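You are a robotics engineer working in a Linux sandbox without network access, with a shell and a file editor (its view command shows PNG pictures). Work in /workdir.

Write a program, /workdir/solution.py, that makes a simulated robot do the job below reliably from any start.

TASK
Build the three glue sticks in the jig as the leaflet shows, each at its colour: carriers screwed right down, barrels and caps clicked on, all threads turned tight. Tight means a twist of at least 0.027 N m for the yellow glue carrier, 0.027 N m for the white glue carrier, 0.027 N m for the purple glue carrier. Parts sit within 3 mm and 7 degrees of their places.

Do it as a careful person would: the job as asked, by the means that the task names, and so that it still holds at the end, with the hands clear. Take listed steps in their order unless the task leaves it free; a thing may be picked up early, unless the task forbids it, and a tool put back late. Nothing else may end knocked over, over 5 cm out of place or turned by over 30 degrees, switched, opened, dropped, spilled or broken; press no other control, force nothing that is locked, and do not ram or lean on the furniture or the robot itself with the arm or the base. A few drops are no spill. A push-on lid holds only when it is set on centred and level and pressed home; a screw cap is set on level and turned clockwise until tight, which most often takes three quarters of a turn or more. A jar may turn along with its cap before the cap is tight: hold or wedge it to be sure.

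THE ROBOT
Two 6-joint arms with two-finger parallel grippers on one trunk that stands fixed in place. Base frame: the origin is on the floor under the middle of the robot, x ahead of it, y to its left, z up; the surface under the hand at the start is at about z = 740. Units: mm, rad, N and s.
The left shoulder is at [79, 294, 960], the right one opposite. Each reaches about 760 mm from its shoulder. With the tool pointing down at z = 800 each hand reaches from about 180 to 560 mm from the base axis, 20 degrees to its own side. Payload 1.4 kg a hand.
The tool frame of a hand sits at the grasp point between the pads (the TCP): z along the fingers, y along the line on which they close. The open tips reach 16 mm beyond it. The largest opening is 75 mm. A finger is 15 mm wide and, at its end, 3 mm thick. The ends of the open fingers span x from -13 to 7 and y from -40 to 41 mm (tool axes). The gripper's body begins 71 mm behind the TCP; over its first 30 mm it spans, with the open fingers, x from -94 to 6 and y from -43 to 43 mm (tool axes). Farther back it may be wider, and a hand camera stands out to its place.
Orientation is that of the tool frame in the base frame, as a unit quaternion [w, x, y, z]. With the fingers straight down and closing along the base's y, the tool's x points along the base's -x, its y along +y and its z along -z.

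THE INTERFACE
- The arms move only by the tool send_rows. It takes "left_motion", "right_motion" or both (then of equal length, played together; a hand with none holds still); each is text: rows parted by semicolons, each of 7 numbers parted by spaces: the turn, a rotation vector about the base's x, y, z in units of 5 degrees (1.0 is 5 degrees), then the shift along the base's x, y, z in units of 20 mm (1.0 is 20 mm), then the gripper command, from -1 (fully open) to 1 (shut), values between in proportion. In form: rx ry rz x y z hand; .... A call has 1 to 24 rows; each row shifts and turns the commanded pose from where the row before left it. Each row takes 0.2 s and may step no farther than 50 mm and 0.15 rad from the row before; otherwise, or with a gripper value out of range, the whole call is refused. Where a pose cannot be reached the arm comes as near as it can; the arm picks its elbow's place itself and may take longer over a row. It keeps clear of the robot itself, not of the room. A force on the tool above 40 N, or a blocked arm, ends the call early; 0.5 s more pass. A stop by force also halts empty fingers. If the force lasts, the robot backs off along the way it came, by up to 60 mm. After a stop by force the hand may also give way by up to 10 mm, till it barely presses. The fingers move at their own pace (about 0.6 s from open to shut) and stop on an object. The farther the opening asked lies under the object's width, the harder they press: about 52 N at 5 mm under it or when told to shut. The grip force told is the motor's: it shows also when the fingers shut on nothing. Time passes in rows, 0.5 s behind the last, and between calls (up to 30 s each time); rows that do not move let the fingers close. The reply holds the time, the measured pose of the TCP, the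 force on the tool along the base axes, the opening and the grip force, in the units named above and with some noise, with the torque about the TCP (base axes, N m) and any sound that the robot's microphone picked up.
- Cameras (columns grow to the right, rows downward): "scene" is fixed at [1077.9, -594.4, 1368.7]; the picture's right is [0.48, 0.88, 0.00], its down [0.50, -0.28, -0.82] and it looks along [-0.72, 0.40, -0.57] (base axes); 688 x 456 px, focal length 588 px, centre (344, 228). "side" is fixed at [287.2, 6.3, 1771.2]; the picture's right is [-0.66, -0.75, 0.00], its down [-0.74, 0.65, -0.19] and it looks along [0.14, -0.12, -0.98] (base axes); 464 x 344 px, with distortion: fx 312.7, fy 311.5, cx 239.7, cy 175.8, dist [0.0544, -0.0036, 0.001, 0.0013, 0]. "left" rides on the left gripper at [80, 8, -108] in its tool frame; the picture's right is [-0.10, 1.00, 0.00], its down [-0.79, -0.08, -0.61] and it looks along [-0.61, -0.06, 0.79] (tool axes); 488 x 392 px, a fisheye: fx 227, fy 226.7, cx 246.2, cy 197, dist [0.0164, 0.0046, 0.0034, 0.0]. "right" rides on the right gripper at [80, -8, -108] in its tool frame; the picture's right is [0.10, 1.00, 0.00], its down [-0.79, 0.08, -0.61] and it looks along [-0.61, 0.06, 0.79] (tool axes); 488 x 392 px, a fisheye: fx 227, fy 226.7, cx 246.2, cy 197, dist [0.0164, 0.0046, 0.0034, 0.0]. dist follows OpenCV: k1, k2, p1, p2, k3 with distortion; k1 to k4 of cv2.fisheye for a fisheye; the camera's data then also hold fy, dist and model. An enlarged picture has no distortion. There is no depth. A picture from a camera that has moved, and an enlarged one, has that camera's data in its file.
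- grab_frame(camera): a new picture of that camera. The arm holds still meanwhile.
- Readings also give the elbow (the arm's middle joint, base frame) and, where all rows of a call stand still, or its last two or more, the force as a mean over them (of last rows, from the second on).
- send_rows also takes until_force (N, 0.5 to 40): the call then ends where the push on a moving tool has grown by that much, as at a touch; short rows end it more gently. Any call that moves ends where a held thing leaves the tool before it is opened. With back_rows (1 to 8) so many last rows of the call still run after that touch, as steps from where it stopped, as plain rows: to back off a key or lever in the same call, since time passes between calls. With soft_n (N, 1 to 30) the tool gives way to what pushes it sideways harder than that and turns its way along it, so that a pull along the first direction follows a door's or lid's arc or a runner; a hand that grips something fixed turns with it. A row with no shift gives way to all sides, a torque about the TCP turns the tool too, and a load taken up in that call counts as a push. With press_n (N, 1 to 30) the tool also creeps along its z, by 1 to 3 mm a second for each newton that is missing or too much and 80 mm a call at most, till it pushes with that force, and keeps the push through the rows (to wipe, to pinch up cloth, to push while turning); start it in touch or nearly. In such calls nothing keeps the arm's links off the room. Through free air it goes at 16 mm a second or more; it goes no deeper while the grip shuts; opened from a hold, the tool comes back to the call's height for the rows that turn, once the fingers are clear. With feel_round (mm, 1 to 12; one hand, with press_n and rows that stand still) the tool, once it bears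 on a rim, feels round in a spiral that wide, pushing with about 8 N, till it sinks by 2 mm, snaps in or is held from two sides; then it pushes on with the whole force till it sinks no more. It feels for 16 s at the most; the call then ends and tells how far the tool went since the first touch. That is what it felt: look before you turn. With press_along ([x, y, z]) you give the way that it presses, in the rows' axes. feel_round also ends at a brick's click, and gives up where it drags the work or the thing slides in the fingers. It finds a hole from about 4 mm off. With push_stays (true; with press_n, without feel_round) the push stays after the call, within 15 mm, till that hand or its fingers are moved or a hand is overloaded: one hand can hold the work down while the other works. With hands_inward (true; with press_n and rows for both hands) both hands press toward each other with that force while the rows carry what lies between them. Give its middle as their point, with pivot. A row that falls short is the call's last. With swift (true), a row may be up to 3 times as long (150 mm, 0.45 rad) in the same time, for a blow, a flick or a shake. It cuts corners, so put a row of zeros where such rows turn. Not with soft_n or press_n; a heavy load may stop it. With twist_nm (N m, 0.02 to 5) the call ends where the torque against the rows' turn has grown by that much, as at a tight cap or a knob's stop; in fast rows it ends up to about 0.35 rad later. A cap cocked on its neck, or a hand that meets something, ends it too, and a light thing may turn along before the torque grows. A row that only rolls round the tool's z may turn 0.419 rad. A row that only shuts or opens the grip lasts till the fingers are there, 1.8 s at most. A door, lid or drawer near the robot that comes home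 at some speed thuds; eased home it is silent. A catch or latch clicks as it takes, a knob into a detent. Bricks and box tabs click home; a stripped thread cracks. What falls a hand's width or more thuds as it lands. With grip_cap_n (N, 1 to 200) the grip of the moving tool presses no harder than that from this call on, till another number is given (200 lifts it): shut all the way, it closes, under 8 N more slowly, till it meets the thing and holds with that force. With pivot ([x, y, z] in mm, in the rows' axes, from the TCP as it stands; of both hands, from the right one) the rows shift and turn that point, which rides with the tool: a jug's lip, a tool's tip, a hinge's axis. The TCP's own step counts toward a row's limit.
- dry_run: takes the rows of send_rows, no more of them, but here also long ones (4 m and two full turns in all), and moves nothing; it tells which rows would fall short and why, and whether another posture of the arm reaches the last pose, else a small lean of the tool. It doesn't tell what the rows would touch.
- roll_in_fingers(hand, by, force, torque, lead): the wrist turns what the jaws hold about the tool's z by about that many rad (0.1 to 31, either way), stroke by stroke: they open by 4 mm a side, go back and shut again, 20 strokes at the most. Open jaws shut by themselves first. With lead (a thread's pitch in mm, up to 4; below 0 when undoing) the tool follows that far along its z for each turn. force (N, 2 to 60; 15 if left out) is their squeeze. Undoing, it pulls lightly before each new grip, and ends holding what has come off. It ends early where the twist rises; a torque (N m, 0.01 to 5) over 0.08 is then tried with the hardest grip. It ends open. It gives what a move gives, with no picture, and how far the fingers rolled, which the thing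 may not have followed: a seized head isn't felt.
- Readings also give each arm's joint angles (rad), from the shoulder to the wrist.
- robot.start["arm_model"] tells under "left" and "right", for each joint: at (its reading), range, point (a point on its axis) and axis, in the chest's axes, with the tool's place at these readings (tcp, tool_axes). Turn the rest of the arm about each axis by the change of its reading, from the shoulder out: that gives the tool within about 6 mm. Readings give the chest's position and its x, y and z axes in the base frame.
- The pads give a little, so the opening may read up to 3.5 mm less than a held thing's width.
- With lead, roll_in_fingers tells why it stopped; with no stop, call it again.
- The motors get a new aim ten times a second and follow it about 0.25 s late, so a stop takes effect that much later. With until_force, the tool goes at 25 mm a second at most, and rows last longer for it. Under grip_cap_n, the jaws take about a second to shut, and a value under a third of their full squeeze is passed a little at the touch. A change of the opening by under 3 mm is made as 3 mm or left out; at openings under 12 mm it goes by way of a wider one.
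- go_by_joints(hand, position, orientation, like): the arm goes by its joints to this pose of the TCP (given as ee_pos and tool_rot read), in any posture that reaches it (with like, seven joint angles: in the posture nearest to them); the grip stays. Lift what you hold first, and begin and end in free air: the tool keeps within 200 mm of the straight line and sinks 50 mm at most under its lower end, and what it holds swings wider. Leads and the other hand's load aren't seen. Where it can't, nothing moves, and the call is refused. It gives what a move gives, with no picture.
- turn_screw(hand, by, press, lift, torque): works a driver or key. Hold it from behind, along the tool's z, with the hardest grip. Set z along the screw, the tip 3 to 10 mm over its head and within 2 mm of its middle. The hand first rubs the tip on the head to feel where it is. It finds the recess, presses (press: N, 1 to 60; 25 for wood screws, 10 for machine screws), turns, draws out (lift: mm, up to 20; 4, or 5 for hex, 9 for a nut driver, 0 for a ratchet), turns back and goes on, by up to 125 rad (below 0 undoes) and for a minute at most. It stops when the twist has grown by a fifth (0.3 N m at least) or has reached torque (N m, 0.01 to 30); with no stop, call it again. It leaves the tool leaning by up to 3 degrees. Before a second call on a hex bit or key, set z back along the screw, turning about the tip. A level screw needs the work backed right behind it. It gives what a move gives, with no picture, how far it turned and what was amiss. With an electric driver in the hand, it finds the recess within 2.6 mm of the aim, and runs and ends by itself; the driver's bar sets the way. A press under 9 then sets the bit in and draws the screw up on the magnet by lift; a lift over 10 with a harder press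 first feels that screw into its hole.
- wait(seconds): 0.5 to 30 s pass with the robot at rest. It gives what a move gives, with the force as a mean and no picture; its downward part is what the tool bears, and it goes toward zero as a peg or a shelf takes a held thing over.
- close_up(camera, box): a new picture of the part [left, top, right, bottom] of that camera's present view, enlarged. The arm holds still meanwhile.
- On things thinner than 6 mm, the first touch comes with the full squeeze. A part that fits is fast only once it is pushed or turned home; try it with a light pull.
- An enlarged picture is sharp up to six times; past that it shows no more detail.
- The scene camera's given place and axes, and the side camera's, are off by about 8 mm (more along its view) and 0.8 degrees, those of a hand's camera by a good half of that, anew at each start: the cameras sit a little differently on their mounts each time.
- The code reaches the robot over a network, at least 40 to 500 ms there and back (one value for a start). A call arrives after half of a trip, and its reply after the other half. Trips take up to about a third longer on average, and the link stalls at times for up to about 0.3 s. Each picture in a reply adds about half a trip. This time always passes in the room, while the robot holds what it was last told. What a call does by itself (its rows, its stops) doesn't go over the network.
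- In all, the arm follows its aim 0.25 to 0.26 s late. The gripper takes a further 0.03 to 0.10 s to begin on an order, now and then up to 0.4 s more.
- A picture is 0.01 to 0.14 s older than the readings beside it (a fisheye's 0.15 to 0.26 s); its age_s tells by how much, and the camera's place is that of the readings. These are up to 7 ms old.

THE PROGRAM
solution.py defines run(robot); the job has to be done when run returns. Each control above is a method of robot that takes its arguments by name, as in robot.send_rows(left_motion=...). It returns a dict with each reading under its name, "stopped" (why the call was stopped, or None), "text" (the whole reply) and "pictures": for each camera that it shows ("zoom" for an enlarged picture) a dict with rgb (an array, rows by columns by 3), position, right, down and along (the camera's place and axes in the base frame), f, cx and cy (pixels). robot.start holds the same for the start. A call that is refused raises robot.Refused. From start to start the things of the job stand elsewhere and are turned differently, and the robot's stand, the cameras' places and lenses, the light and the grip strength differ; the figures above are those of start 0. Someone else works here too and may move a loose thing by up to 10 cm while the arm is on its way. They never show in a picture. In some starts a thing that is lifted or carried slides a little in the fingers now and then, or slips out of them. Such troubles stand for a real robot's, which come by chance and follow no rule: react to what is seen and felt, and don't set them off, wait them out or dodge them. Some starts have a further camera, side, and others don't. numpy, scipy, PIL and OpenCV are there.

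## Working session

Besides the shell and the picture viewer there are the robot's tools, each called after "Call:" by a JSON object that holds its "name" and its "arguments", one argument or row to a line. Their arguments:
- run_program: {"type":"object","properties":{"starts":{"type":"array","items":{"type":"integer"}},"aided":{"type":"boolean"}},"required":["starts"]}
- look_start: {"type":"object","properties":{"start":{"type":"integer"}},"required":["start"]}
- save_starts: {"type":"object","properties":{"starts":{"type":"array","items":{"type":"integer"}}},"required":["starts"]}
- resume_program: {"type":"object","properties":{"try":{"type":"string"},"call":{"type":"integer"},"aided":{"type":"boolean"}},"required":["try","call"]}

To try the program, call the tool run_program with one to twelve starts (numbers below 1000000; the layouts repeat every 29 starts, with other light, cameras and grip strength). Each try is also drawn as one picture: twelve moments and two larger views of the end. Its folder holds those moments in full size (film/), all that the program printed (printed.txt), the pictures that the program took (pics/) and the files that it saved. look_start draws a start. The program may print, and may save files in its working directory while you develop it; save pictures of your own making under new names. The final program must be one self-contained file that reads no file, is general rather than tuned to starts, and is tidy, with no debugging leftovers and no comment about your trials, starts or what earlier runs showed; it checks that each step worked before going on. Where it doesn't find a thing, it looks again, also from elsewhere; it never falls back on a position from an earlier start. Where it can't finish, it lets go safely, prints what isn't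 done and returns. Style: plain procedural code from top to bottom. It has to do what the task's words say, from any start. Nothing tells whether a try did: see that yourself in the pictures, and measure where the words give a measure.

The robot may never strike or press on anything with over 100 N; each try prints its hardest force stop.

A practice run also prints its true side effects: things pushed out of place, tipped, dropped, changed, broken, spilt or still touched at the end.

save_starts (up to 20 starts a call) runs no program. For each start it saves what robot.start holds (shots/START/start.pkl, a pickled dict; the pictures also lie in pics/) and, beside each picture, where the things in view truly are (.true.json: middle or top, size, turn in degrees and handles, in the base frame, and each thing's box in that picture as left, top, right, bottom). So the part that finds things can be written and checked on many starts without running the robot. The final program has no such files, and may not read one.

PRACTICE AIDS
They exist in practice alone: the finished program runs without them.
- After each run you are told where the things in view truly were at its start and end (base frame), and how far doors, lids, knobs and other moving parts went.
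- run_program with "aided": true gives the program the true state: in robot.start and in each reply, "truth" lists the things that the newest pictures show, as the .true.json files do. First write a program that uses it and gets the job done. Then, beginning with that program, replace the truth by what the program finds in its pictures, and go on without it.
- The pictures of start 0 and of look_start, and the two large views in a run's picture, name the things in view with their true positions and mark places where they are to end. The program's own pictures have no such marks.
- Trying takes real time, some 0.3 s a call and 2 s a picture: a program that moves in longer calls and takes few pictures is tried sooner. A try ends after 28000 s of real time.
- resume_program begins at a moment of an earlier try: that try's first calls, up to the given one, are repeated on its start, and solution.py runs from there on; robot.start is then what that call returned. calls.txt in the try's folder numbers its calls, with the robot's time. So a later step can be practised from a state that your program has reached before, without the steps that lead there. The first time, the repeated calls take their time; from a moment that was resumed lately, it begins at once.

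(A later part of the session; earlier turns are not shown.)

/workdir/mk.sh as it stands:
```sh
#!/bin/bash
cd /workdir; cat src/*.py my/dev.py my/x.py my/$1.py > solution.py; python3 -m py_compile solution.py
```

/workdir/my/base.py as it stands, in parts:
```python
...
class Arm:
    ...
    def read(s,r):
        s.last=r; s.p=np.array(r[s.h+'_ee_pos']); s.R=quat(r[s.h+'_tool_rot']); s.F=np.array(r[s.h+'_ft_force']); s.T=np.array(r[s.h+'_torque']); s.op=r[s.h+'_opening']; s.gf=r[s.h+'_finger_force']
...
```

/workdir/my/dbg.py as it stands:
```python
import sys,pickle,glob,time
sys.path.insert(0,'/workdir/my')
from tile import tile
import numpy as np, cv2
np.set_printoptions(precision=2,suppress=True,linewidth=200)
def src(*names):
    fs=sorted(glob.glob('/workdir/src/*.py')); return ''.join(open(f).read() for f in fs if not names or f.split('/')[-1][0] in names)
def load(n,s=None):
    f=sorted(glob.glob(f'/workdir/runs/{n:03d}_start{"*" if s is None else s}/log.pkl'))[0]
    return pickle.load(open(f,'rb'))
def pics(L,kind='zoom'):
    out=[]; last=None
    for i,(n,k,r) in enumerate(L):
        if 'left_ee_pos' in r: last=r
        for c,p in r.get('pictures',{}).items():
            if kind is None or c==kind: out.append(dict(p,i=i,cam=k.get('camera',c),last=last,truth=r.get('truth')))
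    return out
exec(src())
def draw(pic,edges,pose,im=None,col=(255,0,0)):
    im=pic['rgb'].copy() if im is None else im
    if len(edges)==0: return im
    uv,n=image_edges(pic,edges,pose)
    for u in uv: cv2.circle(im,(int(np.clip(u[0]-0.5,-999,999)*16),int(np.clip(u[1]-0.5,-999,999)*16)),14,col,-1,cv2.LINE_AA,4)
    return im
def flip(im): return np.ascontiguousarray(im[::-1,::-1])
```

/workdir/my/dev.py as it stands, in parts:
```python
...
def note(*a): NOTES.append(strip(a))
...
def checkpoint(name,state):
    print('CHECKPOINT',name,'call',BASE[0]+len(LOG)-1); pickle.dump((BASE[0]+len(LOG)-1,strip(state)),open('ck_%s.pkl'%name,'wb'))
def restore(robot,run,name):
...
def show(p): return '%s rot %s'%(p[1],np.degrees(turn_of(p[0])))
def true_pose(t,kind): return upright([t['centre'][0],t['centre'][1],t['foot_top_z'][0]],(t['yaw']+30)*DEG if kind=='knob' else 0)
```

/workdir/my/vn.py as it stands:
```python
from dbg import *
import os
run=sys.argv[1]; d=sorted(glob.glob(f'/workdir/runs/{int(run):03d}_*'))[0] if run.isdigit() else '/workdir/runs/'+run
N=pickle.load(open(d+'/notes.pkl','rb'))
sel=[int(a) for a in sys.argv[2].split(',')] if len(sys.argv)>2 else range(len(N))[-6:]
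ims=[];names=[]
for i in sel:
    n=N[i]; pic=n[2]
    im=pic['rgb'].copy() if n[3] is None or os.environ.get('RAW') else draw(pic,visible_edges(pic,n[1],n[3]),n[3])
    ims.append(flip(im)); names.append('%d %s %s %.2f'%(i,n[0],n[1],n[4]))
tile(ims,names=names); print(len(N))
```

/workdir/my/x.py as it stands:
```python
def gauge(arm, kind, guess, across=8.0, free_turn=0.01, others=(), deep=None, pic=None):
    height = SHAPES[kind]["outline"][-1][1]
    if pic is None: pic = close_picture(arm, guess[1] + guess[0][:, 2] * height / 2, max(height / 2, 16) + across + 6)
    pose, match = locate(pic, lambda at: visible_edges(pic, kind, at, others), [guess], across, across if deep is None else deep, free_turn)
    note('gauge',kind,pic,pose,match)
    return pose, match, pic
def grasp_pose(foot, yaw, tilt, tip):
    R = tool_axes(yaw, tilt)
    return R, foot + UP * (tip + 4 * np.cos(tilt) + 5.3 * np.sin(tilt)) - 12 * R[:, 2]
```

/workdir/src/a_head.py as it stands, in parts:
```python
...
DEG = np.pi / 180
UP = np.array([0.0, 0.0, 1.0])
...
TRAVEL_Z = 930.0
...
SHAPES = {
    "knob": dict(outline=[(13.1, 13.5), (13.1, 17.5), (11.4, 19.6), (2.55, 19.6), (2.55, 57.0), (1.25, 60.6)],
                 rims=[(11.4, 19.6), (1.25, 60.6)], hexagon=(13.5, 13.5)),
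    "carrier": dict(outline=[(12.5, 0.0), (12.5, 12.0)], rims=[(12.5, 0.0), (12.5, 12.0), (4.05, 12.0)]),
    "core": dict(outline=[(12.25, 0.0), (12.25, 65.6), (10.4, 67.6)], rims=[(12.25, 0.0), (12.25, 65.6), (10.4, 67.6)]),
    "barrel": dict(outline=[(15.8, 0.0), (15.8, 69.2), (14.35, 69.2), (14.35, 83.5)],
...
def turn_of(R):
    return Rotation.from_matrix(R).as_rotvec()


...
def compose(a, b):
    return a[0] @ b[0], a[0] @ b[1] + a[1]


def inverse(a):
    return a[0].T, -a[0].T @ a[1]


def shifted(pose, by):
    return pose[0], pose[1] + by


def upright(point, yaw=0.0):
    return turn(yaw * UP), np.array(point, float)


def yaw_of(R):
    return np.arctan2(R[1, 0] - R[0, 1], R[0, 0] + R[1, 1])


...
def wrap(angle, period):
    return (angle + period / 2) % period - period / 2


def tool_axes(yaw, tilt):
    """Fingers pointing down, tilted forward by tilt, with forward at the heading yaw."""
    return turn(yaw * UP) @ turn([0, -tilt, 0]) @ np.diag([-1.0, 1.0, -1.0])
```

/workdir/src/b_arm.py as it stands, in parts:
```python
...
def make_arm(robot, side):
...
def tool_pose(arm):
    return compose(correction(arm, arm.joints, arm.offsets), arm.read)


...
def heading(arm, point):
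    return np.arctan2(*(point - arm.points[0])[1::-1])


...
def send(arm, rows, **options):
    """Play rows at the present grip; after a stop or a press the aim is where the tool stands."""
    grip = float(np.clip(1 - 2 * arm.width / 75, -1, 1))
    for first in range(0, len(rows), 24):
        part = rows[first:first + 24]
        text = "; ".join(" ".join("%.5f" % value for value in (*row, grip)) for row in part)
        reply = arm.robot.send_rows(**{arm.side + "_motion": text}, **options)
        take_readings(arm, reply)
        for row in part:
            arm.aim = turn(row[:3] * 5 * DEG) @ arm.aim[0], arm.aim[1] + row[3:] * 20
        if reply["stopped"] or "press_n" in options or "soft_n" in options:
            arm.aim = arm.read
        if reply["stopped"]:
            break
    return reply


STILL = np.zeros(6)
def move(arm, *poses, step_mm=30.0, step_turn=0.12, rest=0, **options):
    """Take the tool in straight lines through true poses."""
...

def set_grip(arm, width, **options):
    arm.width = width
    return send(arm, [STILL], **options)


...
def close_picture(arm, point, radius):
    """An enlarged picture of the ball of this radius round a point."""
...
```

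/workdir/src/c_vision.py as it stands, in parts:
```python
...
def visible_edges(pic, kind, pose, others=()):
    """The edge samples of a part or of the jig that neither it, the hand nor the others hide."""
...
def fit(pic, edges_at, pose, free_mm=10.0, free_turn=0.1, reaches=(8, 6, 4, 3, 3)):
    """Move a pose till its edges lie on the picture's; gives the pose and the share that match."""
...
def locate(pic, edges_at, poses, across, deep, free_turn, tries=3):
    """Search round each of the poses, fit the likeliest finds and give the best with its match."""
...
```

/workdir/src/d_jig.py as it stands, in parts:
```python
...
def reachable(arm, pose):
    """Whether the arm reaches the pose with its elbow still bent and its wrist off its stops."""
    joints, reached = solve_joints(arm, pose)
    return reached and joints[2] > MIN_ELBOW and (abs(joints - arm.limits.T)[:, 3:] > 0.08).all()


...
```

```bash
cd /workdir; d=$(ls -d runs/* | tail -1); echo $d; cat $d/out.txt
```

```text
runs/012_start3
rel [ 0.34 -1.2  12.56] rot [  0.18   0.19 -60.11] 0.89 1.00 held [ 4.35  0.14 23.59] jig [ 512.74 -301.4   752.87] read [ 518.03 -301.49  790.6 ] aim [ 518.86 -301.24  791.04]
  [2 47s] send_rows r {} [517.5, -300.0, 786.5] F [0.2, 0.3, 1.9] T [-0.02, 0.0, 0.02] op 25.9 16.7  
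rel [-0.31 -0.    8.71] rot [ -0.15  -0.13 -59.95] 0.85 1.00 held [ 4.38  0.11 23.52] jig [ 512.67 -301.46  752.78] read [ 517.36 -300.14  786.6 ] aim [ 518.48 -299.92  786.98]
  [4 48s] send_rows r {} [518.1, -299.6, 786.6] F [1.0, -0.3, -0.8] T [-0.03, -0.03, -0.01] op 25.9 16.8  
rel [0.44 1.56 8.4 ] rot [  0.25   0.1  -59.75] 0.87 1.00 held [ 4.39  0.16 23.5 ] jig [ 512.73 -302.42  752.97] read [ 518.19 -299.79  786.48] aim [ 518.78 -300.    786.76]
  [6 50s] send_rows r {} [517.6, -300.9, 785.8] F [-2.4, -0.4, -0.3] T [0.01, 0.02, -0.02] op 25.9 16.9  
rel [-0.84  0.07  7.54] rot [ -0.15  -0.07 -60.21] 0.88 1.00 held [ 4.42  0.18 23.48] jig [ 513.43 -302.49  753.48] read [ 517.63 -301.15  786.09] aim [ 518.32 -301.46  786.84]
  [8 51s] send_rows r {} [518.9, -300.6, 787.4] F [-2.5, -0.7, -0.2] T [-0.03, 0.02, 0.04] op 25.9 16.8  
rel [1.45 0.06 9.49] rot [ -0.12  -0.21 -60.28] 0.85 1.00 held [ 4.39  0.15 23.55] jig [ 512.6  -302.09  752.92] read [ 518.99 -300.7   787.56] aim [ 519.12 -301.59  787.8 ]
  [10 52s] send_rows r {} [519.3, -300.5, 786.9] F [-2.2, -0.7, -0.3] T [-0.01, -0.01, 0.0] op 25.9 16.7  
  [11 54s] send_rows r {} [519.1, -300.5, 785.4] F [3.5, -0.4, -0.2] T [-0.01, 0.01, -0.01] op 25.9 16.8  
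rel [1.14 0.03 7.58] rot [ -0.21  -0.13 -60.4 ] 0.85 1.00 held [ 4.45  0.12 23.44] jig [ 512.79 -301.81  753.16] read [ 519.01 -300.45  785.79] aim [ 519.12 -301.59  785.8 ]
  [13 55s] send_rows r {} [518.7, -300.4, 784.9] F [0.5, 0.8, 0.6] T [0.01, 0.05, -0.01] op 25.9 16.8  
  [14 56s] send_rows r {} [518.7, -300.1, 784.2] F [0.9, -0.3, 1.2] T [0.0, 0.04, 0.02] op 25.9 17.1  
rel [0.65 0.07 6.64] rot [ -0.2   -0.09 -60.23] 0.89 1.00 held [ 4.48  0.11 23.34] jig [ 512.66 -301.7   752.73] read [ 518.46 -300.3   784.32] aim [ 519.12 -301.59  783.8 ]
  [16 57s] send_rows r {} [518.5, -300.2, 783.1] F [0.3, -0.2, 0.4] T [-0.02, 0.05, 0.04] op 25.9 17.1  
  [17 58s] send_rows r {} [518.6, -300.3, 781.7] F [0.8, -0.7, 0.9] T [-0.01, 0.0, 0.01] op 25.9 16.8  
rel [1.08 0.11 3.91] rot [ -0.18  -0.21 -60.28] 0.81 1.00 held [ 4.32  0.07 23.64] jig [ 512.72 -301.69  752.66] read [ 518.67 -300.18  781.77] aim [ 519.12 -301.59  781.8 ]
  [19 59s] send_rows r {} [518.5, -300.9, 780.2] F [-1.3, -0.2, 1.2] T [-0.01, 0.04, -0.03] op 25.9 17.2  
  [20 60s] send_rows r {} [519.0, -300.8, 779.4] F [0.0, -0.5, 0.8] T [0.01, 0.08, 0.0] op 25.9 16.5  
rel [-0.22  0.04  2.72] rot [ -0.66   0.71 -60.19] 0.75 1.00 held [ 5.62  0.05 22.12] jig [ 512.61 -302.27  752.63] read [ 519.01 -300.87  779.52] aim [ 519.12 -301.59  779.8 ]
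  [22 62s] send_rows r {} [519.1, -299.9, 779.4] F [-0.8, -1.0, 1.0] T [0.03, 0.02, -0.01] op 25.9 17.0  
  [23 63s] send_rows r {} [518.8, -300.2, 778.7] F [0.5, -1.0, 0.7] T [0.02, 0.05, 0.02] op 25.9 16.3  
rel [-0.34  0.03  1.88] rot [ -0.64   0.69 -60.05] 0.77 1.00 held [ 5.7   0.03 22.08] jig [ 512.45 -301.67  752.66] read [ 518.73 -300.21  778.72] aim [ 519.12 -301.59  777.8 ]
  [25 64s] send_rows r {} [518.8, -300.3, 777.5] F [-2.8, 0.0, 1.7] T [0.03, -0.04, -0.04] op 25.9 17.0  
  [26 65s] send_rows r {} [518.8, -300.3, 777.2] F [-5.0, 0.4, 3.2] T [0.07, -0.04, 0.04] op 25.9 16.7  
rel [-0.18  0.    0.61] rot [ -0.71   0.69 -60.02] 0.72 1.00 held [ 5.59  0.02 22.24] jig [ 512.54 -301.65  752.22] read [ 518.9  -300.22  777.1 ] aim [ 519.12 -301.59  775.8 ]
CHECKPOINT down call 63
```

```bash
cd /workdir; cat >> my/x.py <<'EOF'
def pick(arm,kind,guess,tilt,tip,cap,yaw=None):
    part=guess
    y=heading(arm,part[1]) if yaw is None else yaw
    if kind=='knob': y+=wrap(yaw_of(part[0])-y,60*DEG)
    g=grasp_pose(part[1],y,tilt,tip); top=max(SHAPES[kind]['outline'][-1][1]-tip,20)
    arm.width=55
    here=tool_pose(arm)
    move(arm,(g[0],np.r_[g[1][:2],max(here[1][2],g[1][2]+top+30)]),shifted(g,UP*(top+10)),rest=2)
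    for h in (10,0):
        part,m,_=gauge(arm,kind,part,9 if h else 3,[0.004,0.004,0.1 if kind=='knob' else 1e-4]); print('see',kind,show(part),m)
        if kind=='knob': y+=wrap(yaw_of(part[0])-y,60*DEG)
        g=grasp_pose(part[1],y,tilt,tip)
        move(arm,shifted(g,UP*h),rest=2,step_mm=12)
    set_grip(arm,0,grip_cap_n=cap); send(arm,[STILL]*2)
    held=compose(inverse(tool_pose(arm)),part)
    move(arm,shifted(g,UP*90),rest=2,step_mm=15)
    part,m,pic=gauge(arm,kind,compose(tool_pose(arm),held),3,0.1); held=compose(inverse(pic['tool']),part); print('lifted',show(part),m,'held',held[1],arm.opening,arm.squeeze)
    return held,y
def step(arm,d,rest=1,n=1,**k):
    return send(arm,[np.r_[0,0,0,np.array(d)/20/n]]*n+[STILL]*rest,**k)
EOF
cat > my/e7.py <<'EOF'
def body(robot):
    arm,jig,T,held=restore(robot,'012_start3','down')
    robot.say=True
    set_grip(arm,45); send(arm,[STILL])
    for i in range(3):
        pic=close_picture(arm,jig[1]+UP*22,42)
        k2,m,_=gauge(arm,'knob',compose(jig,upright([0,0,0])),3,0.1,pic=pic)
        j2,m2=locate(pic,lambda at:visible_edges(pic,'jig',at,[('knob',k2)]),[jig],4,4,0.003); note('jig','jig',pic,j2,m2)
        print('rel',show(compose(inverse(j2),k2)),m,m2)
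        step(arm,[0,0,35],n=2,rest=2)
    held,y=pick(arm,'carrier',true_pose(T['white glue carrier'],'carrier'),15*DEG,3,15)
    R=tool_axes(0,15*DEG)
    def at(p): return R,p-R@held[1]
    move(arm,at(np.r_[tool_pose(arm)[1][:2],850]),at(jig[1]+UP*90),at(jig[1]+UP*72),rest=2)
    for i in range(2):
        pic=close_picture(arm,jig[1]+UP*42,52)
        c,m,_=gauge(arm,'carrier',compose(pic['tool'],held),3,0.1,pic=pic); held=compose(inverse(pic['tool']),c)
        k2,m2,_=gauge(arm,'knob',compose(jig,upright([0,0,0])),3,0.003,pic=pic)
        print('carrier',show(c),m,'held',held[1],'knob',show(k2),m2)
        d=k2[1]+UP*65-c[1]; step(arm,d,rest=2)
    checkpoint('over',(arm,jig,T,held))
    for i in range(24):
        r=step(arm,[0,0,-2])
        if i%3==2 or r['stopped']:
            pic=close_picture(arm,jig[1]+UP*35,45)
            c,m,_=gauge(arm,'carrier',compose(pic['tool'],held),3,0.1,pic=pic); held=compose(inverse(pic['tool']),c)
            print('carrier',c[1]-k2[1],np.degrees(turn_of(c[0])),m,'held',held[1],'aim',arm.aim[1])
        if arm.read[1][2]-arm.aim[1][2]>3.5 or r['stopped']: break
    checkpoint('on',(arm,jig,T,held,k2))
EOF
./mk.sh e7
```

```text
(no output)
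```

Call:
{"name": "resume_program", "arguments": {
  "try": "012_start3",
  "call": 63,
  "aided": true
}}

```text
start 3: the program ran to its end; ended at 84 s after 20 calls; force stops 0; side effects: none; picture: runs/013_start3/film.png
truly, at the start (base frame, mm): yellow twist knob middle [465.0, 26.0, 774.0], turned -74.0 degrees; yellow glue core middle [562.0, -24.0, 778.0], turned -74.0 degrees; white twist knob middle [485.0, -46.0, 774.0], turned -74.0 degrees; white glue core middle [521.0, 121.0, 778.0], turned -74.0 degrees; purple twist knob middle [444.0, 98.0, 774.0], turned -74.0 degrees; purple glue core middle [541.0, 49.0, 778.0], turned -74.0 degrees; yellow glue carrier middle [409.0, -68.0, 750.0], turned -74.0 degrees; yellow stick barrel middle [521.0, -604.0, 786.0], turned -107.0 degrees; yellow sample cap middle [389.0, -643.0, 758.0], turned -107.0 degrees; white glue carrier middle [388.0, 4.0, 750.0], turned -74.0 degrees; white stick barrel middle [542.0, -533.0, 786.0], turned -107.0 degrees; white sample cap middle [432.0, -499.0, 758.0], turned -107.0 degrees; purple glue carrier middle [367.0, 76.0, 750.0], turned -74.0 degrees; purple stick barrel middle [499.0, -676.0, 786.0], turned -107.0 degrees; purple sample cap middle [411.0, -571.0, 758.0], turned -107.0 degrees; kitting tray middle [465.0, 26.0, 745.0], turned -74.0 degrees
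truly, at the end (base frame, mm): yellow twist knob middle [465.0, 26.0, 774.0], turned -74.0 degrees; yellow glue core middle [562.0, -24.0, 778.0], turned -74.0 degrees; white twist knob middle [520.0, -300.0, 783.0], turned -90.0 degrees; white glue core middle [521.0, 121.0, 778.0], turned -74.0 degrees; purple twist knob middle [444.0, 98.0, 774.0], turned -74.0 degrees; purple glue core middle [541.0, 49.0, 778.0], turned -74.0 degrees; yellow glue carrier middle [409.0, -68.0, 750.0], turned -74.0 degrees; yellow stick barrel middle [521.0, -604.0, 786.0], turned -107.0 degrees; yellow sample cap middle [389.0, -643.0, 758.0], turned -107.0 degrees; white glue carrier middle [388.0, 4.0, 750.0], turned -74.0 degrees; white stick barrel middle [542.0, -533.0, 786.0], turned -107.0 degrees; white sample cap middle [432.0, -499.0, 758.0], turned -107.0 degrees; purple glue carrier middle [367.0, 76.0, 750.0], turned -74.0 degrees; purple stick barrel middle [499.0, -676.0, 786.0], turned -107.0 degrees; purple sample cap middle [411.0, -571.0, 758.0], turned -107.0 degrees; kitting tray middle [465.0, 26.0, 745.0], turned -74.0 degrees
```

```bash
cd /workdir; d=$(ls -d runs/* | tail -1); echo $d; cat $d/out.txt; head -3 $d/calls.txt; tail -3 $d/calls.txt
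```

```text
runs/013_start3
  [1 66s] send_rows r {} [519.0, -305.9, 777.6] F [-2.5, -2.1, 6.4] T [0.1, -0.04, 0.05] op 44.6 0.0  
  [2 67s] send_rows r {} [519.0, -305.9, 777.6] F [-2.4, -2.7, 5.2] T [0.13, 0.01, 0.05] op 44.6 0.0  
rel [-0.1  -0.22 -0.1 ] rot [0.08 0.   0.26] 0.6556291390728477 1.0
  [4 68s] send_rows r {} [519.7, -301.1, 809.1] F [-2.6, 0.8, -0.9] T [-0.05, 0.0, -0.02] op 45.0 0.0  
rel [ 0.12 -0.26 -0.34] rot [-0.19 -0.08  0.15] 0.6283783783783784 1.0
  [6 70s] send_rows r {} [519.2, -300.6, 842.6] F [0.3, -1.4, -2.2] T [-0.03, -0.03, -0.02] op 45.0 0.1  
rel [ 0.08 -0.28 -0.25] rot [-0.16 -0.27  0.13] 0.6490066225165563 1.0
  [8 72s] send_rows r {} [518.2, -301.2, 878.7] F [-0.7, 0.2, -0.6] T [0.0, -0.03, 0.08] op 45.0 0.0  
  [9 75s] send_rows r {} [393.4, -1.4, 879.6] F [-2.7, -3.6, -0.5] T [0.01, -0.03, 0.01] op 55.1 0.1  right hand out of reach, approached as far as the arm can: row 12 (row 12: the arm would meet the other arm; short by 12.0 mm and 0.035 rad)
see carrier [384.84   8.75 740.91] rot [0.03 0.02 0.  ] 0.8602150537634409
  [11 76s] send_rows r {} [393.4, -1.3, 879.7] F [-2.1, -2.4, 0.3] T [0.0, 0.0, 0.05] op 55.1 0.1  right hand out of reach, approached as far as the arm can: row 1 (row 1: the arm would meet the other arm; short by 12.0 mm and 0.0 rad)
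see carrier [384.85   8.53 740.72] rot [0.06 0.03 0.  ] 0.9032258064516129
  [13 77s] send_rows r {} [394.7, -2.9, 870.7] F [-0.3, 0.0, 0.4] T [-0.03, 0.02, -0.02] op 55.1 0.0  
  [14 81s] send_rows r {'grip_cap_n': 15} [394.0, -3.2, 868.8] F [-4.9, -3.0, -0.4] T [0.01, -0.03, 0.0] op 0.0 33.4  
  [15 82s] send_rows r {} [394.1, -3.1, 869.0] F [-1.0, -1.7, -0.4] T [0.02, -0.03, 0.02] op 0.0 33.0  
  [16 83s] send_rows r {} [394.8, -2.3, 886.5] F [-1.3, -1.1, -1.7] T [0.04, -0.01, -0.02] op 0.0 33.7  right hand out of reach, approached as far as the arm can: row 2 (row 2: the arm would meet the other arm; short by 8.0 mm and 0.0 rad)
lifted [385.56   9.75 750.56] rot [ 2.04  1.58 -0.  ] 0.31521739130434784 held [ 25.88  16.1  132.8 ] 0.0 33.7
  [18 84s] send_rows r {} [394.9, -2.2, 886.6] F [-1.3, -0.5, -0.8] T [-0.02, -0.04, 0.01] op 0.0 32.9  right hand out of reach, approached as far as the arm can: row 1 (row 1: the arm would meet the other arm; short by 19.0 mm and 0.105 rad)
carrier [386.05   4.06 750.12] rot [2.05 1.57 0.  ] 0.0 held [ 29.3   11.49 132.33] knob [ 513.28 -305.05  751.31] rot [ 0.    0.   -0.54] 0.0
Traceback (most recent call last):
  File "solution.py", line 606, in run
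    try: body(robot)
         ~~~~^^^^^^^
  File "solution.py", line 678, in body
    d=k2[1]+UP*65-c[1]; step(arm,d,rest=2)
                        ~~~~^^^^^^^^^^^^^^
  File "solution.py", line 658, in step
    return send(arm,[np.r_[0,0,0,np.array(d)/20/n]]*n+[STILL]*rest,**k)
  File "solution.py", line 182, in send
    reply = arm.robot.send_rows(**{arm.side + "_motion": text}, **options)
  File "solution.py", line 592, in f
    r=getattr(s.r,n)(**k); LOG.append((n,k,r)); s.last=r
Refused: row 1 steps farther than a row can; nothing moved
1 3.2 s send_rows
2 4.2 s send_rows
3 5.2 s send_rows
80 83.0 s close_up
81 84.0 s send_rows
82 84.0 s close_up
```

```bash
cd /workdir; python3 - <<'EOF'
p='src/b_arm.py'; s=open(p).read()
s=s.replace('''        if reply["stopped"] or "press_n" in options or "soft_n" in options:
            arm.aim = arm.read
        if reply["stopped"]:
            break''','''        cut_short = reply["stopped"] or "out of reach" in reply["text"]
        if cut_short or "press_n" in options or "soft_n" in options:
            arm.aim = arm.read
        if cut_short:
            break''')
s=s.replace('''def set_grip(''','''def park(arm):
    """Swing the arm out to its own side, clear of the other one's work."""
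    outward = np.sign(arm.points[0][1]) * 65 * DEG
    here = tool_pose(arm)
    raised = here[0], np.r_[here[1][:2], max(here[1][2], TRAVEL_Z)]
    place = np.r_[arm.points[0][:2] + 300 * np.array([np.cos(outward), np.sin(outward)]), 1000]
    move(arm, raised, (tool_axes(outward, 15 * DEG), place), step_mm=45)


def set_grip(''')
open(p,'w').write(s)
p='my/e7.py'; s=open(p).read()
s=s.replace("    held,y=pick(","    left=make_arm(SimpleNamespace(start=pickle.load(open('/workdir/runs/011_start3/log.pkl','rb'))[0][2]),'left'); left.robot=robot; park(left)\n    held,y=pick(")
open(p,'w').write(s)
EOF
./mk.sh e7
```

```text
(no output)
```

Call:
{"name": "resume_program", "arguments": {
  "try": "012_start3",
  "call": 63,
  "aided": true
}}

```text
start 3: the program ran to its end; ended at 112 s after 43 calls; force stops 0; side effects: wj white carrier is still touched; picture: runs/014_start3/film.png
truly, at the start (base frame, mm): yellow twist knob middle [465.0, 26.0, 774.0], turned -74.0 degrees; yellow glue core middle [562.0, -24.0, 778.0], turned -74.0 degrees; white twist knob middle [485.0, -46.0, 774.0], turned -74.0 degrees; white glue core middle [521.0, 121.0, 778.0], turned -74.0 degrees; purple twist knob middle [444.0, 98.0, 774.0], turned -74.0 degrees; purple glue core middle [541.0, 49.0, 778.0], turned -74.0 degrees; yellow glue carrier middle [409.0, -68.0, 750.0], turned -74.0 degrees; yellow stick barrel middle [521.0, -604.0, 786.0], turned -107.0 degrees; yellow sample cap middle [389.0, -643.0, 758.0], turned -107.0 degrees; white glue carrier middle [388.0, 4.0, 750.0], turned -74.0 degrees; white stick barrel middle [542.0, -533.0, 786.0], turned -107.0 degrees; white sample cap middle [432.0, -499.0, 758.0], turned -107.0 degrees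; purple glue carrier middle [367.0, 76.0, 750.0], turned -74.0 degrees; purple stick barrel middle [499.0, -676.0, 786.0], turned -107.0 degrees; purple sample cap middle [411.0, -571.0, 758.0], turned -107.0 degrees; kitting tray middle [465.0, 26.0, 745.0], turned -74.0 degrees
truly, at the end (base frame, mm): yellow twist knob middle [466.0, 26.0, 774.0], turned -73.0 degrees; yellow glue core middle [564.0, -24.0, 778.0], turned -73.0 degrees; white twist knob middle [520.0, -300.0, 782.0], turned -90.0 degrees; white glue core middle [521.0, 120.0, 778.0], turned -73.0 degrees; purple twist knob middle [445.0, 97.0, 774.0], turned -73.0 degrees; purple glue core middle [543.0, 48.0, 778.0], turned -73.0 degrees; yellow glue carrier middle [411.0, -69.0, 750.0], turned -73.0 degrees; yellow stick barrel middle [521.0, -604.0, 786.0], turned -107.0 degrees; yellow sample cap middle [389.0, -643.0, 758.0], turned -107.0 degrees; white glue carrier middle [520.0, -300.0, 803.0], turned -115.0 degrees; white stick barrel middle [542.0, -533.0, 786.0], turned -107.0 degrees; white sample cap middle [432.0, -499.0, 758.0], turned -107.0 degrees; purple glue carrier middle [368.0, 75.0, 750.0], turned -73.0 degrees; purple stick barrel middle [499.0, -676.0, 786.0], turned -107.0 degrees; purple sample cap middle [411.0, -571.0, 758.0], turned -107.0 degrees; leaflet middle [802.0, -369.0, 873.0], turned -103.0 degrees
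```

```bash
cd /workdir; d=$(ls -d runs/* | tail -1); echo $d; tail -n +9 $d/out.txt
```

```text
runs/014_start3
  [9 75s] send_rows l {} [185.4, 572.6, 1002.6] F [-0.2, 0.7, -0.8] T [-0.08, 0.03, -0.04] op 75.1 0.1  
  [10 79s] send_rows r {} [389.0, 11.2, 795.5] F [-0.5, 0.6, 2.4] T [-0.01, 0.04, -0.01] op 55.1 0.0  
see carrier [384.37   7.22 743.28] rot [ 0.08  0.02 -0.  ] 0.7934782608695652
  [12 80s] send_rows r {} [386.4, 11.9, 774.3] F [0.7, 0.8, 1.0] T [0.02, -0.01, 0.01] op 55.1 0.1  
see carrier [383.11   8.37 744.23] rot [ 0.17  0.04 -0.  ] 0.7282608695652174
  [14 82s] send_rows r {} [385.4, 13.0, 766.1] F [0.9, -1.2, 1.0] T [0.0, -0.01, 0.03] op 55.1 0.1  
  [15 85s] send_rows r {'grip_cap_n': 15} [383.9, 14.5, 765.2] F [-2.2, -3.0, 2.1] T [0.05, 0.01, 0.0] op 23.9 10.0  
  [16 86s] send_rows r {} [383.9, 14.5, 765.2] F [-2.9, -2.1, 0.9] T [0.07, 0.01, 0.02] op 23.9 10.3  
  [17 88s] send_rows r {} [384.4, 14.1, 851.6] F [2.8, 2.4, -0.3] T [0.04, 0.02, 0.05] op 23.9 10.1  
lifted [381.87  10.57 830.24] rot [ 0.53  0.9  -0.14] 0.746268656716418 held [ 1.27  0.33 21.06] 23.9 10.1
  [19 93s] send_rows r {} [518.2, -300.7, 843.6] F [-0.3, -0.2, 1.2] T [-0.06, 0.06, 0.0] op 23.9 10.7  
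carrier [ 513.83 -301.94  822.17] rot [ -0.11   0.24 -43.29] 0.8955223880597015 held [ 1.41  0.2  20.82] knob [ 513.2  -302.23  752.12] rot [ 0.01 -0.01 -0.52] 0.6209150326797386
  [21 95s] send_rows r {} [517.9, -300.9, 840.0] F [1.1, -0.2, 1.8] T [-0.01, 0.02, -0.03] op 23.9 10.7  
carrier [ 513.15 -301.84  818.61] rot [ -0.69   0.64 -43.27] 0.9264705882352942 held [ 1.55  0.18 20.58] knob [ 513.03 -302.1   752.16] rot [-0.02 -0.01 -0.51] 0.6644736842105263
  [23 96s] send_rows r {} [517.4, -301.5, 838.9] F [-1.1, 0.1, 1.1] T [-0.04, 0.0, -0.01] op 23.9 10.8  
CHECKPOINT over call 86
  [24 97s] send_rows r {} [516.9, -301.9, 837.8] F [1.0, -0.1, 1.6] T [-0.01, 0.03, -0.04] op 23.9 10.6  
  [25 98s] send_rows r {} [517.0, -302.1, 835.9] F [-0.2, 0.0, 1.9] T [0.0, 0.02, -0.01] op 23.9 10.6  
  [26 99s] send_rows r {} [516.9, -301.8, 834.3] F [0.7, 0.2, 1.4] T [-0.03, 0.02, -0.05] op 23.9 10.1  
carrier [-0.88 -0.99 61.03] [ -0.86   0.52 -43.26] 0.8676470588235294 held [ 1.56  0.12 20.66] aim [ 517.17 -302.15  833.71]
  [28 100s] send_rows r {} [516.2, -301.4, 832.4] F [0.1, -0.7, 1.3] T [-0.03, -0.01, -0.03] op 23.9 10.6  
  [29 101s] send_rows r {} [516.6, -300.7, 831.1] F [0.8, 0.1, 0.6] T [-0.04, 0.02, 0.01] op 23.9 11.1  
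  [30 102s] send_rows r {} [517.1, -301.0, 830.0] F [-0.2, -0.3, 1.8] T [0.01, 0.01, -0.01] op 23.9 10.6  
carrier [-0.68 -0.3  56.54] [ -0.5    0.26 -43.18] 0.8823529411764706 held [ 1.49  0.17 20.76] aim [ 517.17 -302.15  827.71]
  [32 103s] send_rows r {} [515.3, -301.8, 827.0] F [0.7, -0.1, 0.7] T [-0.04, 0.02, 0.04] op 23.9 11.2  
  [33 104s] send_rows r {} [515.4, -302.0, 824.9] F [-0.2, -0.1, 0.2] T [0.03, 0.05, -0.01] op 23.9 10.7  
  [34 105s] send_rows r {} [515.4, -301.2, 822.5] F [-3.7, 1.0, 0.6] T [-0.04, 0.06, -0.03] op 23.9 11.0  
carrier [-2.42 -0.43 48.97] [ -0.6    0.75 -43.19] 0.8823529411764706 held [ 1.6   0.19 20.54] aim [ 517.17 -302.15  821.71]
  [36 106s] send_rows r {} [516.2, -301.7, 820.2] F [-0.4, -0.2, 1.0] T [-0.01, 0.04, -0.03] op 23.9 10.3  
  [37 107s] send_rows r {} [515.9, -301.4, 818.4] F [-0.3, 0.1, 1.8] T [-0.02, -0.03, -0.03] op 23.9 10.6  
  [38 108s] send_rows r {} [516.4, -301.5, 816.5] F [0.0, 0.5, -0.1] T [-0.02, -0.04, 0.01] op 23.9 10.5  
carrier [-0.63 -0.45 43.21] [  0.85  -2.28 -43.15] 0.8208955223880597 held [ 1.24  0.17 20.7 ] aim [ 517.17 -302.15  815.71]
  [40 110s] send_rows r {} [516.5, -302.1, 815.8] F [2.0, -0.1, 3.6] T [-0.03, 0.08, 0.01] op 23.9 11.0  
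  [41 111s] send_rows r {} [517.8, -301.7, 815.0] F [-0.5, 0.3, 5.1] T [-0.06, 0.13, -0.07] op 23.9 10.3  
  [42 112s] send_rows r {} [519.3, -301.5, 814.1] F [-0.8, -0.3, 7.6] T [-0.04, 0.02, -0.01] op 23.9 10.0  
carrier [ 1.45 -0.49 41.  ] [ -1.1    0.68 -43.18] 0.835820895522388 held [ 1.68  0.07 20.16] aim [ 517.17 -302.15  809.71]
CHECKPOINT on call 106
```

```bash
cd /workdir/my; RAW=1 python3 vn.py 14 6,7,11,16,17,18
```

```text
Traceback (most recent call last):
  File "/workdir/my/vn.py", line 8, in <module>
    n=N[i]; pic=n[2]
      ~^^^
IndexError: list index out of range
```

View /workdir/my/a.png

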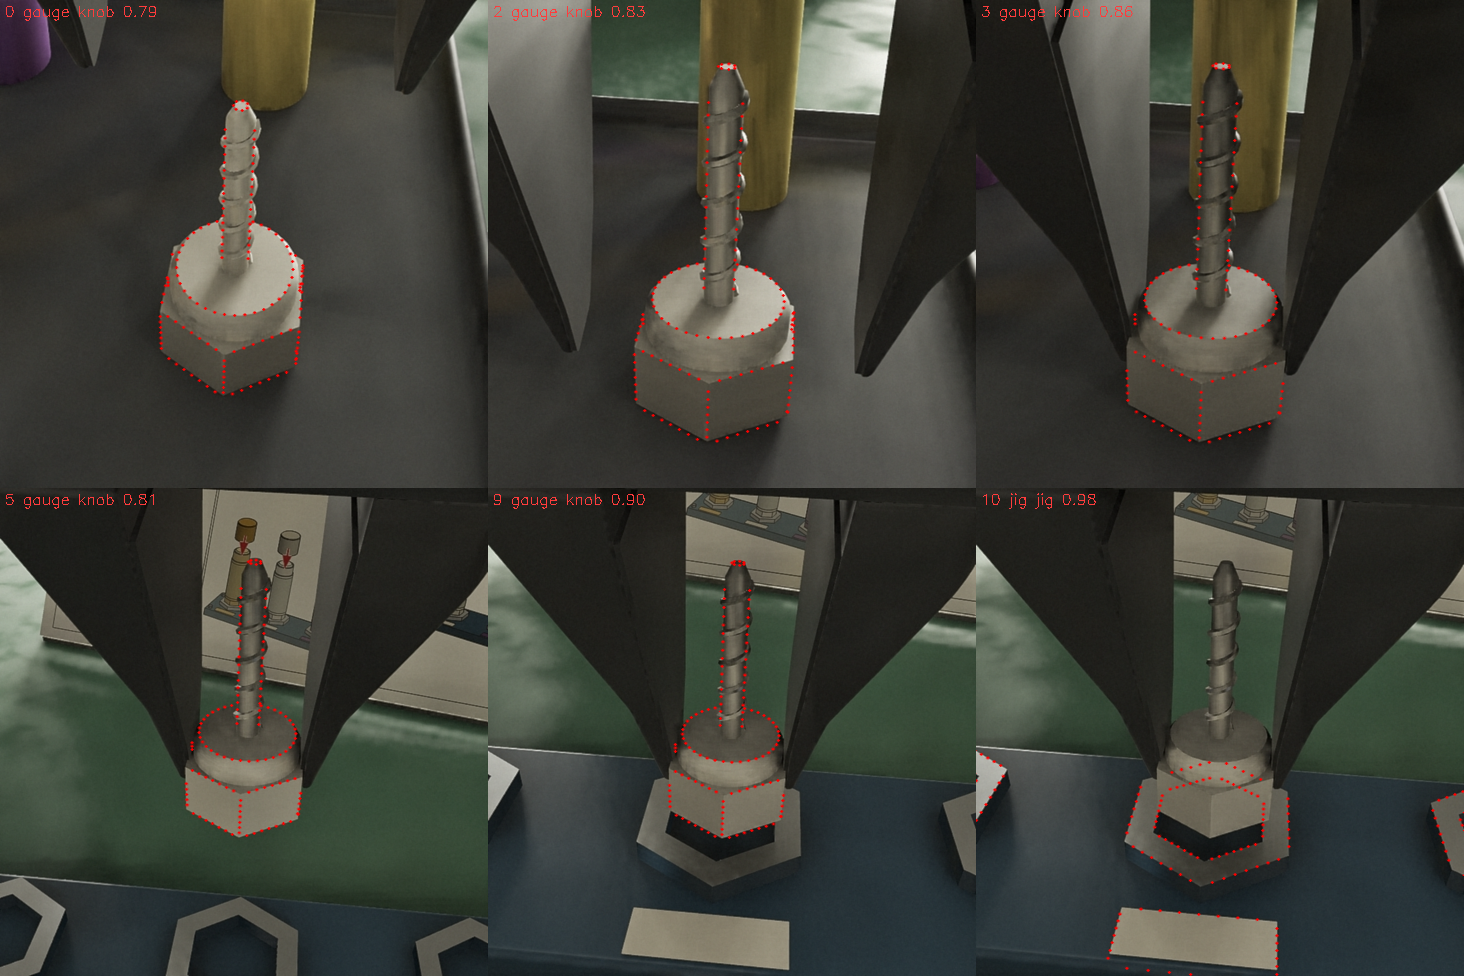

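```bash
cd /workdir/my; RAW=1 python3 vn.py 14 6,7,11,15,16,17
```

```text
18
```

View /workdir/my/a.png

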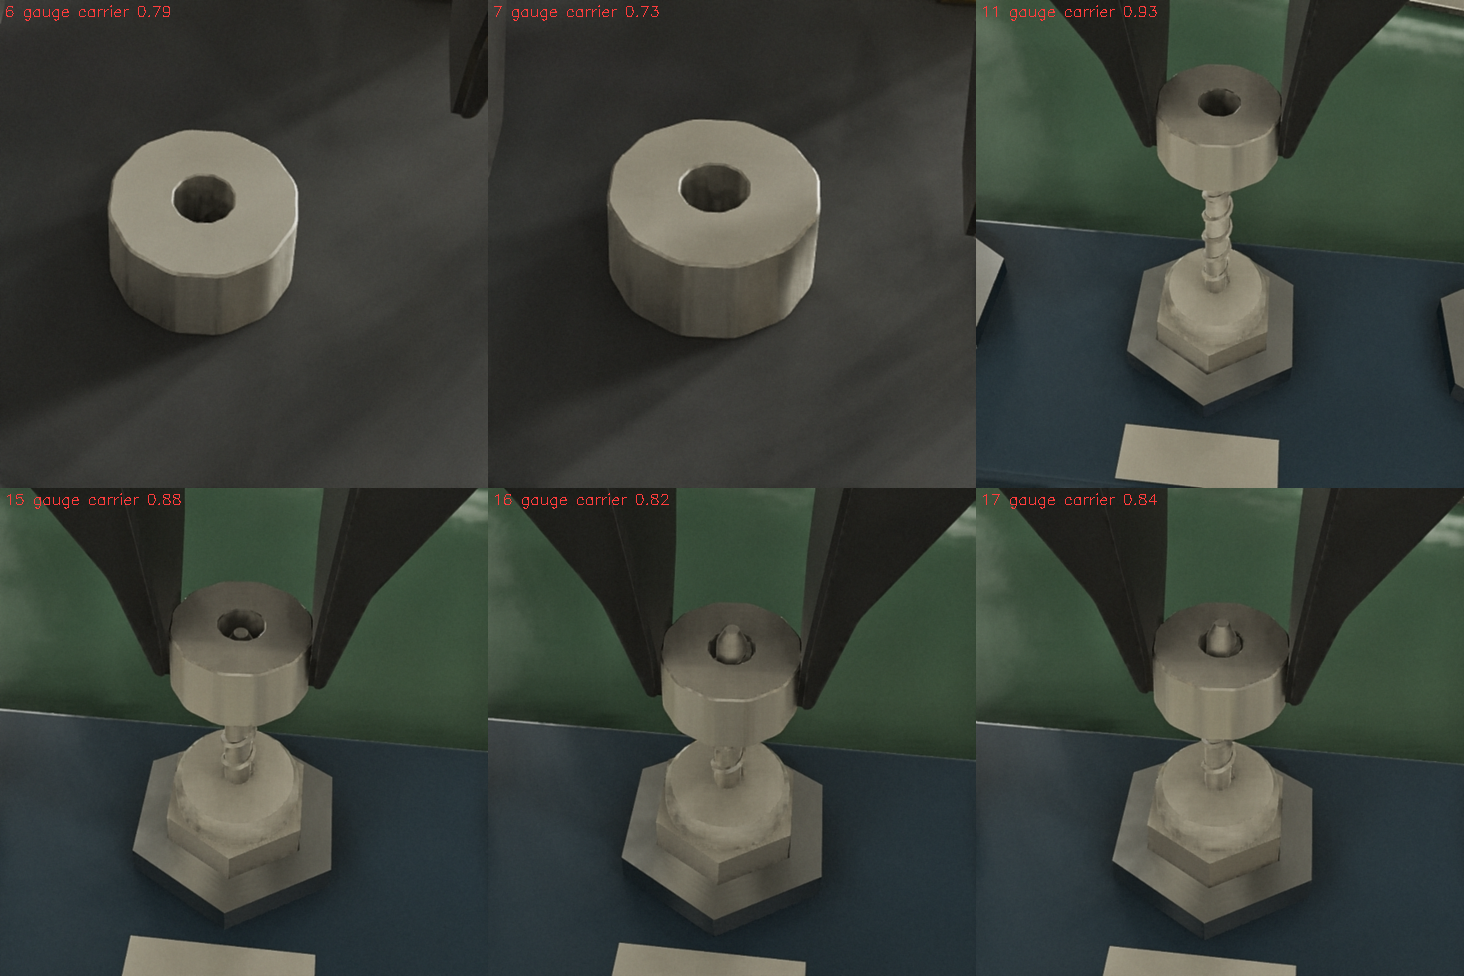

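```bash
cd /workdir; cat >> my/x.py <<'EOF'
def stack_look(arm,jig,socket,kind,h,across=4,others=()):
    H=SHAPES[kind]['outline'][-1][1]
    base=compose(jig,upright([0,socket,0]))
    pic=close_picture(arm,base[1]+UP*((h+H)/2-8),(h+H)/2+24)
    guess=shifted(base,UP*h)
    oth=[('knob',base),(kind,guess)]+[(k,shifted(base,UP*z)) for k,z in others]
    j2,m2=locate(pic,lambda at:visible_edges(pic,'jig',at,oth),[jig],6,6,0.005)
    base=compose(j2,upright([0,socket,0]))
    c,m=locate(pic,lambda at:visible_edges(pic,kind,at),[shifted(base,UP*(h+d)) for d in (-across,0,across)],3,0.1,0.02)
    c2,m3=fit(pic,lambda at:visible_edges(pic,kind,at),(base[0],base[1]+UP*(c[1][2]-base[1][2])),[0.02,0.02,10],[0.002,0.002,1e-4])
    note('stack',kind,pic,c,m)
    print('   LOOK',kind,'rel',c[1]-base[1],np.degrees(turn_of(c[0]))[:2],'on axis %.2f'%(c2[1][2]-base[1][2]),'m %.2f %.2f %.2f'%(m2,m,m3),'base',base[1],'tool',compose(inverse(pic['tool']),c2)[1])
    return base,c2[1][2]-base[1][2],pic
EOF
cat > my/e8.py <<'EOF'
def body(robot):
    arm,jig,T,held,k2=restore(robot,'014_start3','on')
    robot.say=True
    tilt=15*DEG
    base,h,_=stack_look(arm,jig,0,'carrier',45)
    axis=k2[1].copy()
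    def at(yaw,h): return grasp_pose(axis+UP*h,yaw*DEG,tilt,3.5)
    print([(y,reachable(arm,at(y,30))) for y in range(-120,121,20)])
    y0=0
    for i in range(5):
        move(arm,*[at(y,h-3-7*(y0-y)/360) for y in range(y0,-51,-10)],rest=2,step_turn=0.149)
        base,h,_=stack_look(arm,jig,0,'carrier',h-1.5)
        move(arm,at(-50,h))
        set_grip(arm,36)
        base,h,_=stack_look(arm,jig,0,'carrier',h)
        y0=50
        move(arm,*[at(y,h) for y in range(-50,51,10)],rest=2,step_turn=0.149)
        base,h,_=stack_look(arm,jig,0,'carrier',h)
        set_grip(arm,0,grip_cap_n=15)
    checkpoint('five',(arm,jig,T,axis,h))
EOF
./mk.sh e8
```

```text
(no output)
```

Call:
{"name": "resume_program", "arguments": {
  "try": "014_start3",
  "call": 106,
  "aided": true
}}

```text
start 3: the program ran to its end; ended at 184 s after 41 calls; force stops 0; side effects: wj white carrier is still touched; picture: runs/015_start3/film.png
truly, at the start (base frame, mm): yellow twist knob middle [465.0, 26.0, 774.0], turned -74.0 degrees; yellow glue core middle [562.0, -24.0, 778.0], turned -74.0 degrees; white twist knob middle [485.0, -46.0, 774.0], turned -74.0 degrees; white glue core middle [521.0, 121.0, 778.0], turned -74.0 degrees; purple twist knob middle [444.0, 98.0, 774.0], turned -74.0 degrees; purple glue core middle [541.0, 49.0, 778.0], turned -74.0 degrees; yellow glue carrier middle [409.0, -68.0, 750.0], turned -74.0 degrees; yellow stick barrel middle [521.0, -604.0, 786.0], turned -107.0 degrees; yellow sample cap middle [389.0, -643.0, 758.0], turned -107.0 degrees; white glue carrier middle [388.0, 4.0, 750.0], turned -74.0 degrees; white stick barrel middle [542.0, -533.0, 786.0], turned -107.0 degrees; white sample cap middle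 [432.0, -499.0, 758.0], turned -107.0 degrees; purple glue carrier middle [367.0, 76.0, 750.0], turned -74.0 degrees; purple stick barrel middle [499.0, -676.0, 786.0], turned -107.0 degrees; purple sample cap middle [411.0, -571.0, 758.0], turned -107.0 degrees; kitting tray middle [465.0, 26.0, 745.0], turned -74.0 degrees
truly, at the end (base frame, mm): yellow twist knob middle [466.0, 26.0, 774.0], turned -73.0 degrees; yellow glue core middle [564.0, -24.0, 778.0], turned -73.0 degrees; white twist knob middle [519.0, -300.0, 783.0], turned -93.0 degrees; white glue core middle [521.0, 120.0, 778.0], turned -73.0 degrees; purple twist knob middle [445.0, 97.0, 774.0], turned -73.0 degrees; purple glue core middle [543.0, 48.0, 778.0], turned -73.0 degrees; yellow glue carrier middle [411.0, -69.0, 750.0], turned -73.0 degrees; yellow stick barrel middle [521.0, -604.0, 786.0], turned -107.0 degrees; yellow sample cap middle [389.0, -643.0, 758.0], turned -107.0 degrees; white glue carrier middle [519.0, -300.0, 795.0], turned 166.0 degrees; white stick barrel middle [542.0, -533.0, 786.0], turned -107.0 degrees; white sample cap middle [432.0, -499.0, 758.0], turned -107.0 degrees; purple glue carrier middle [368.0, 75.0, 750.0], turned -73.0 degrees; purple stick barrel middle [499.0, -676.0, 786.0], turned -107.0 degrees; purple sample cap middle [411.0, -571.0, 758.0], turned -107.0 degrees; leaflet middle [802.0, -369.0, 873.0], turned -103.0 degrees
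```

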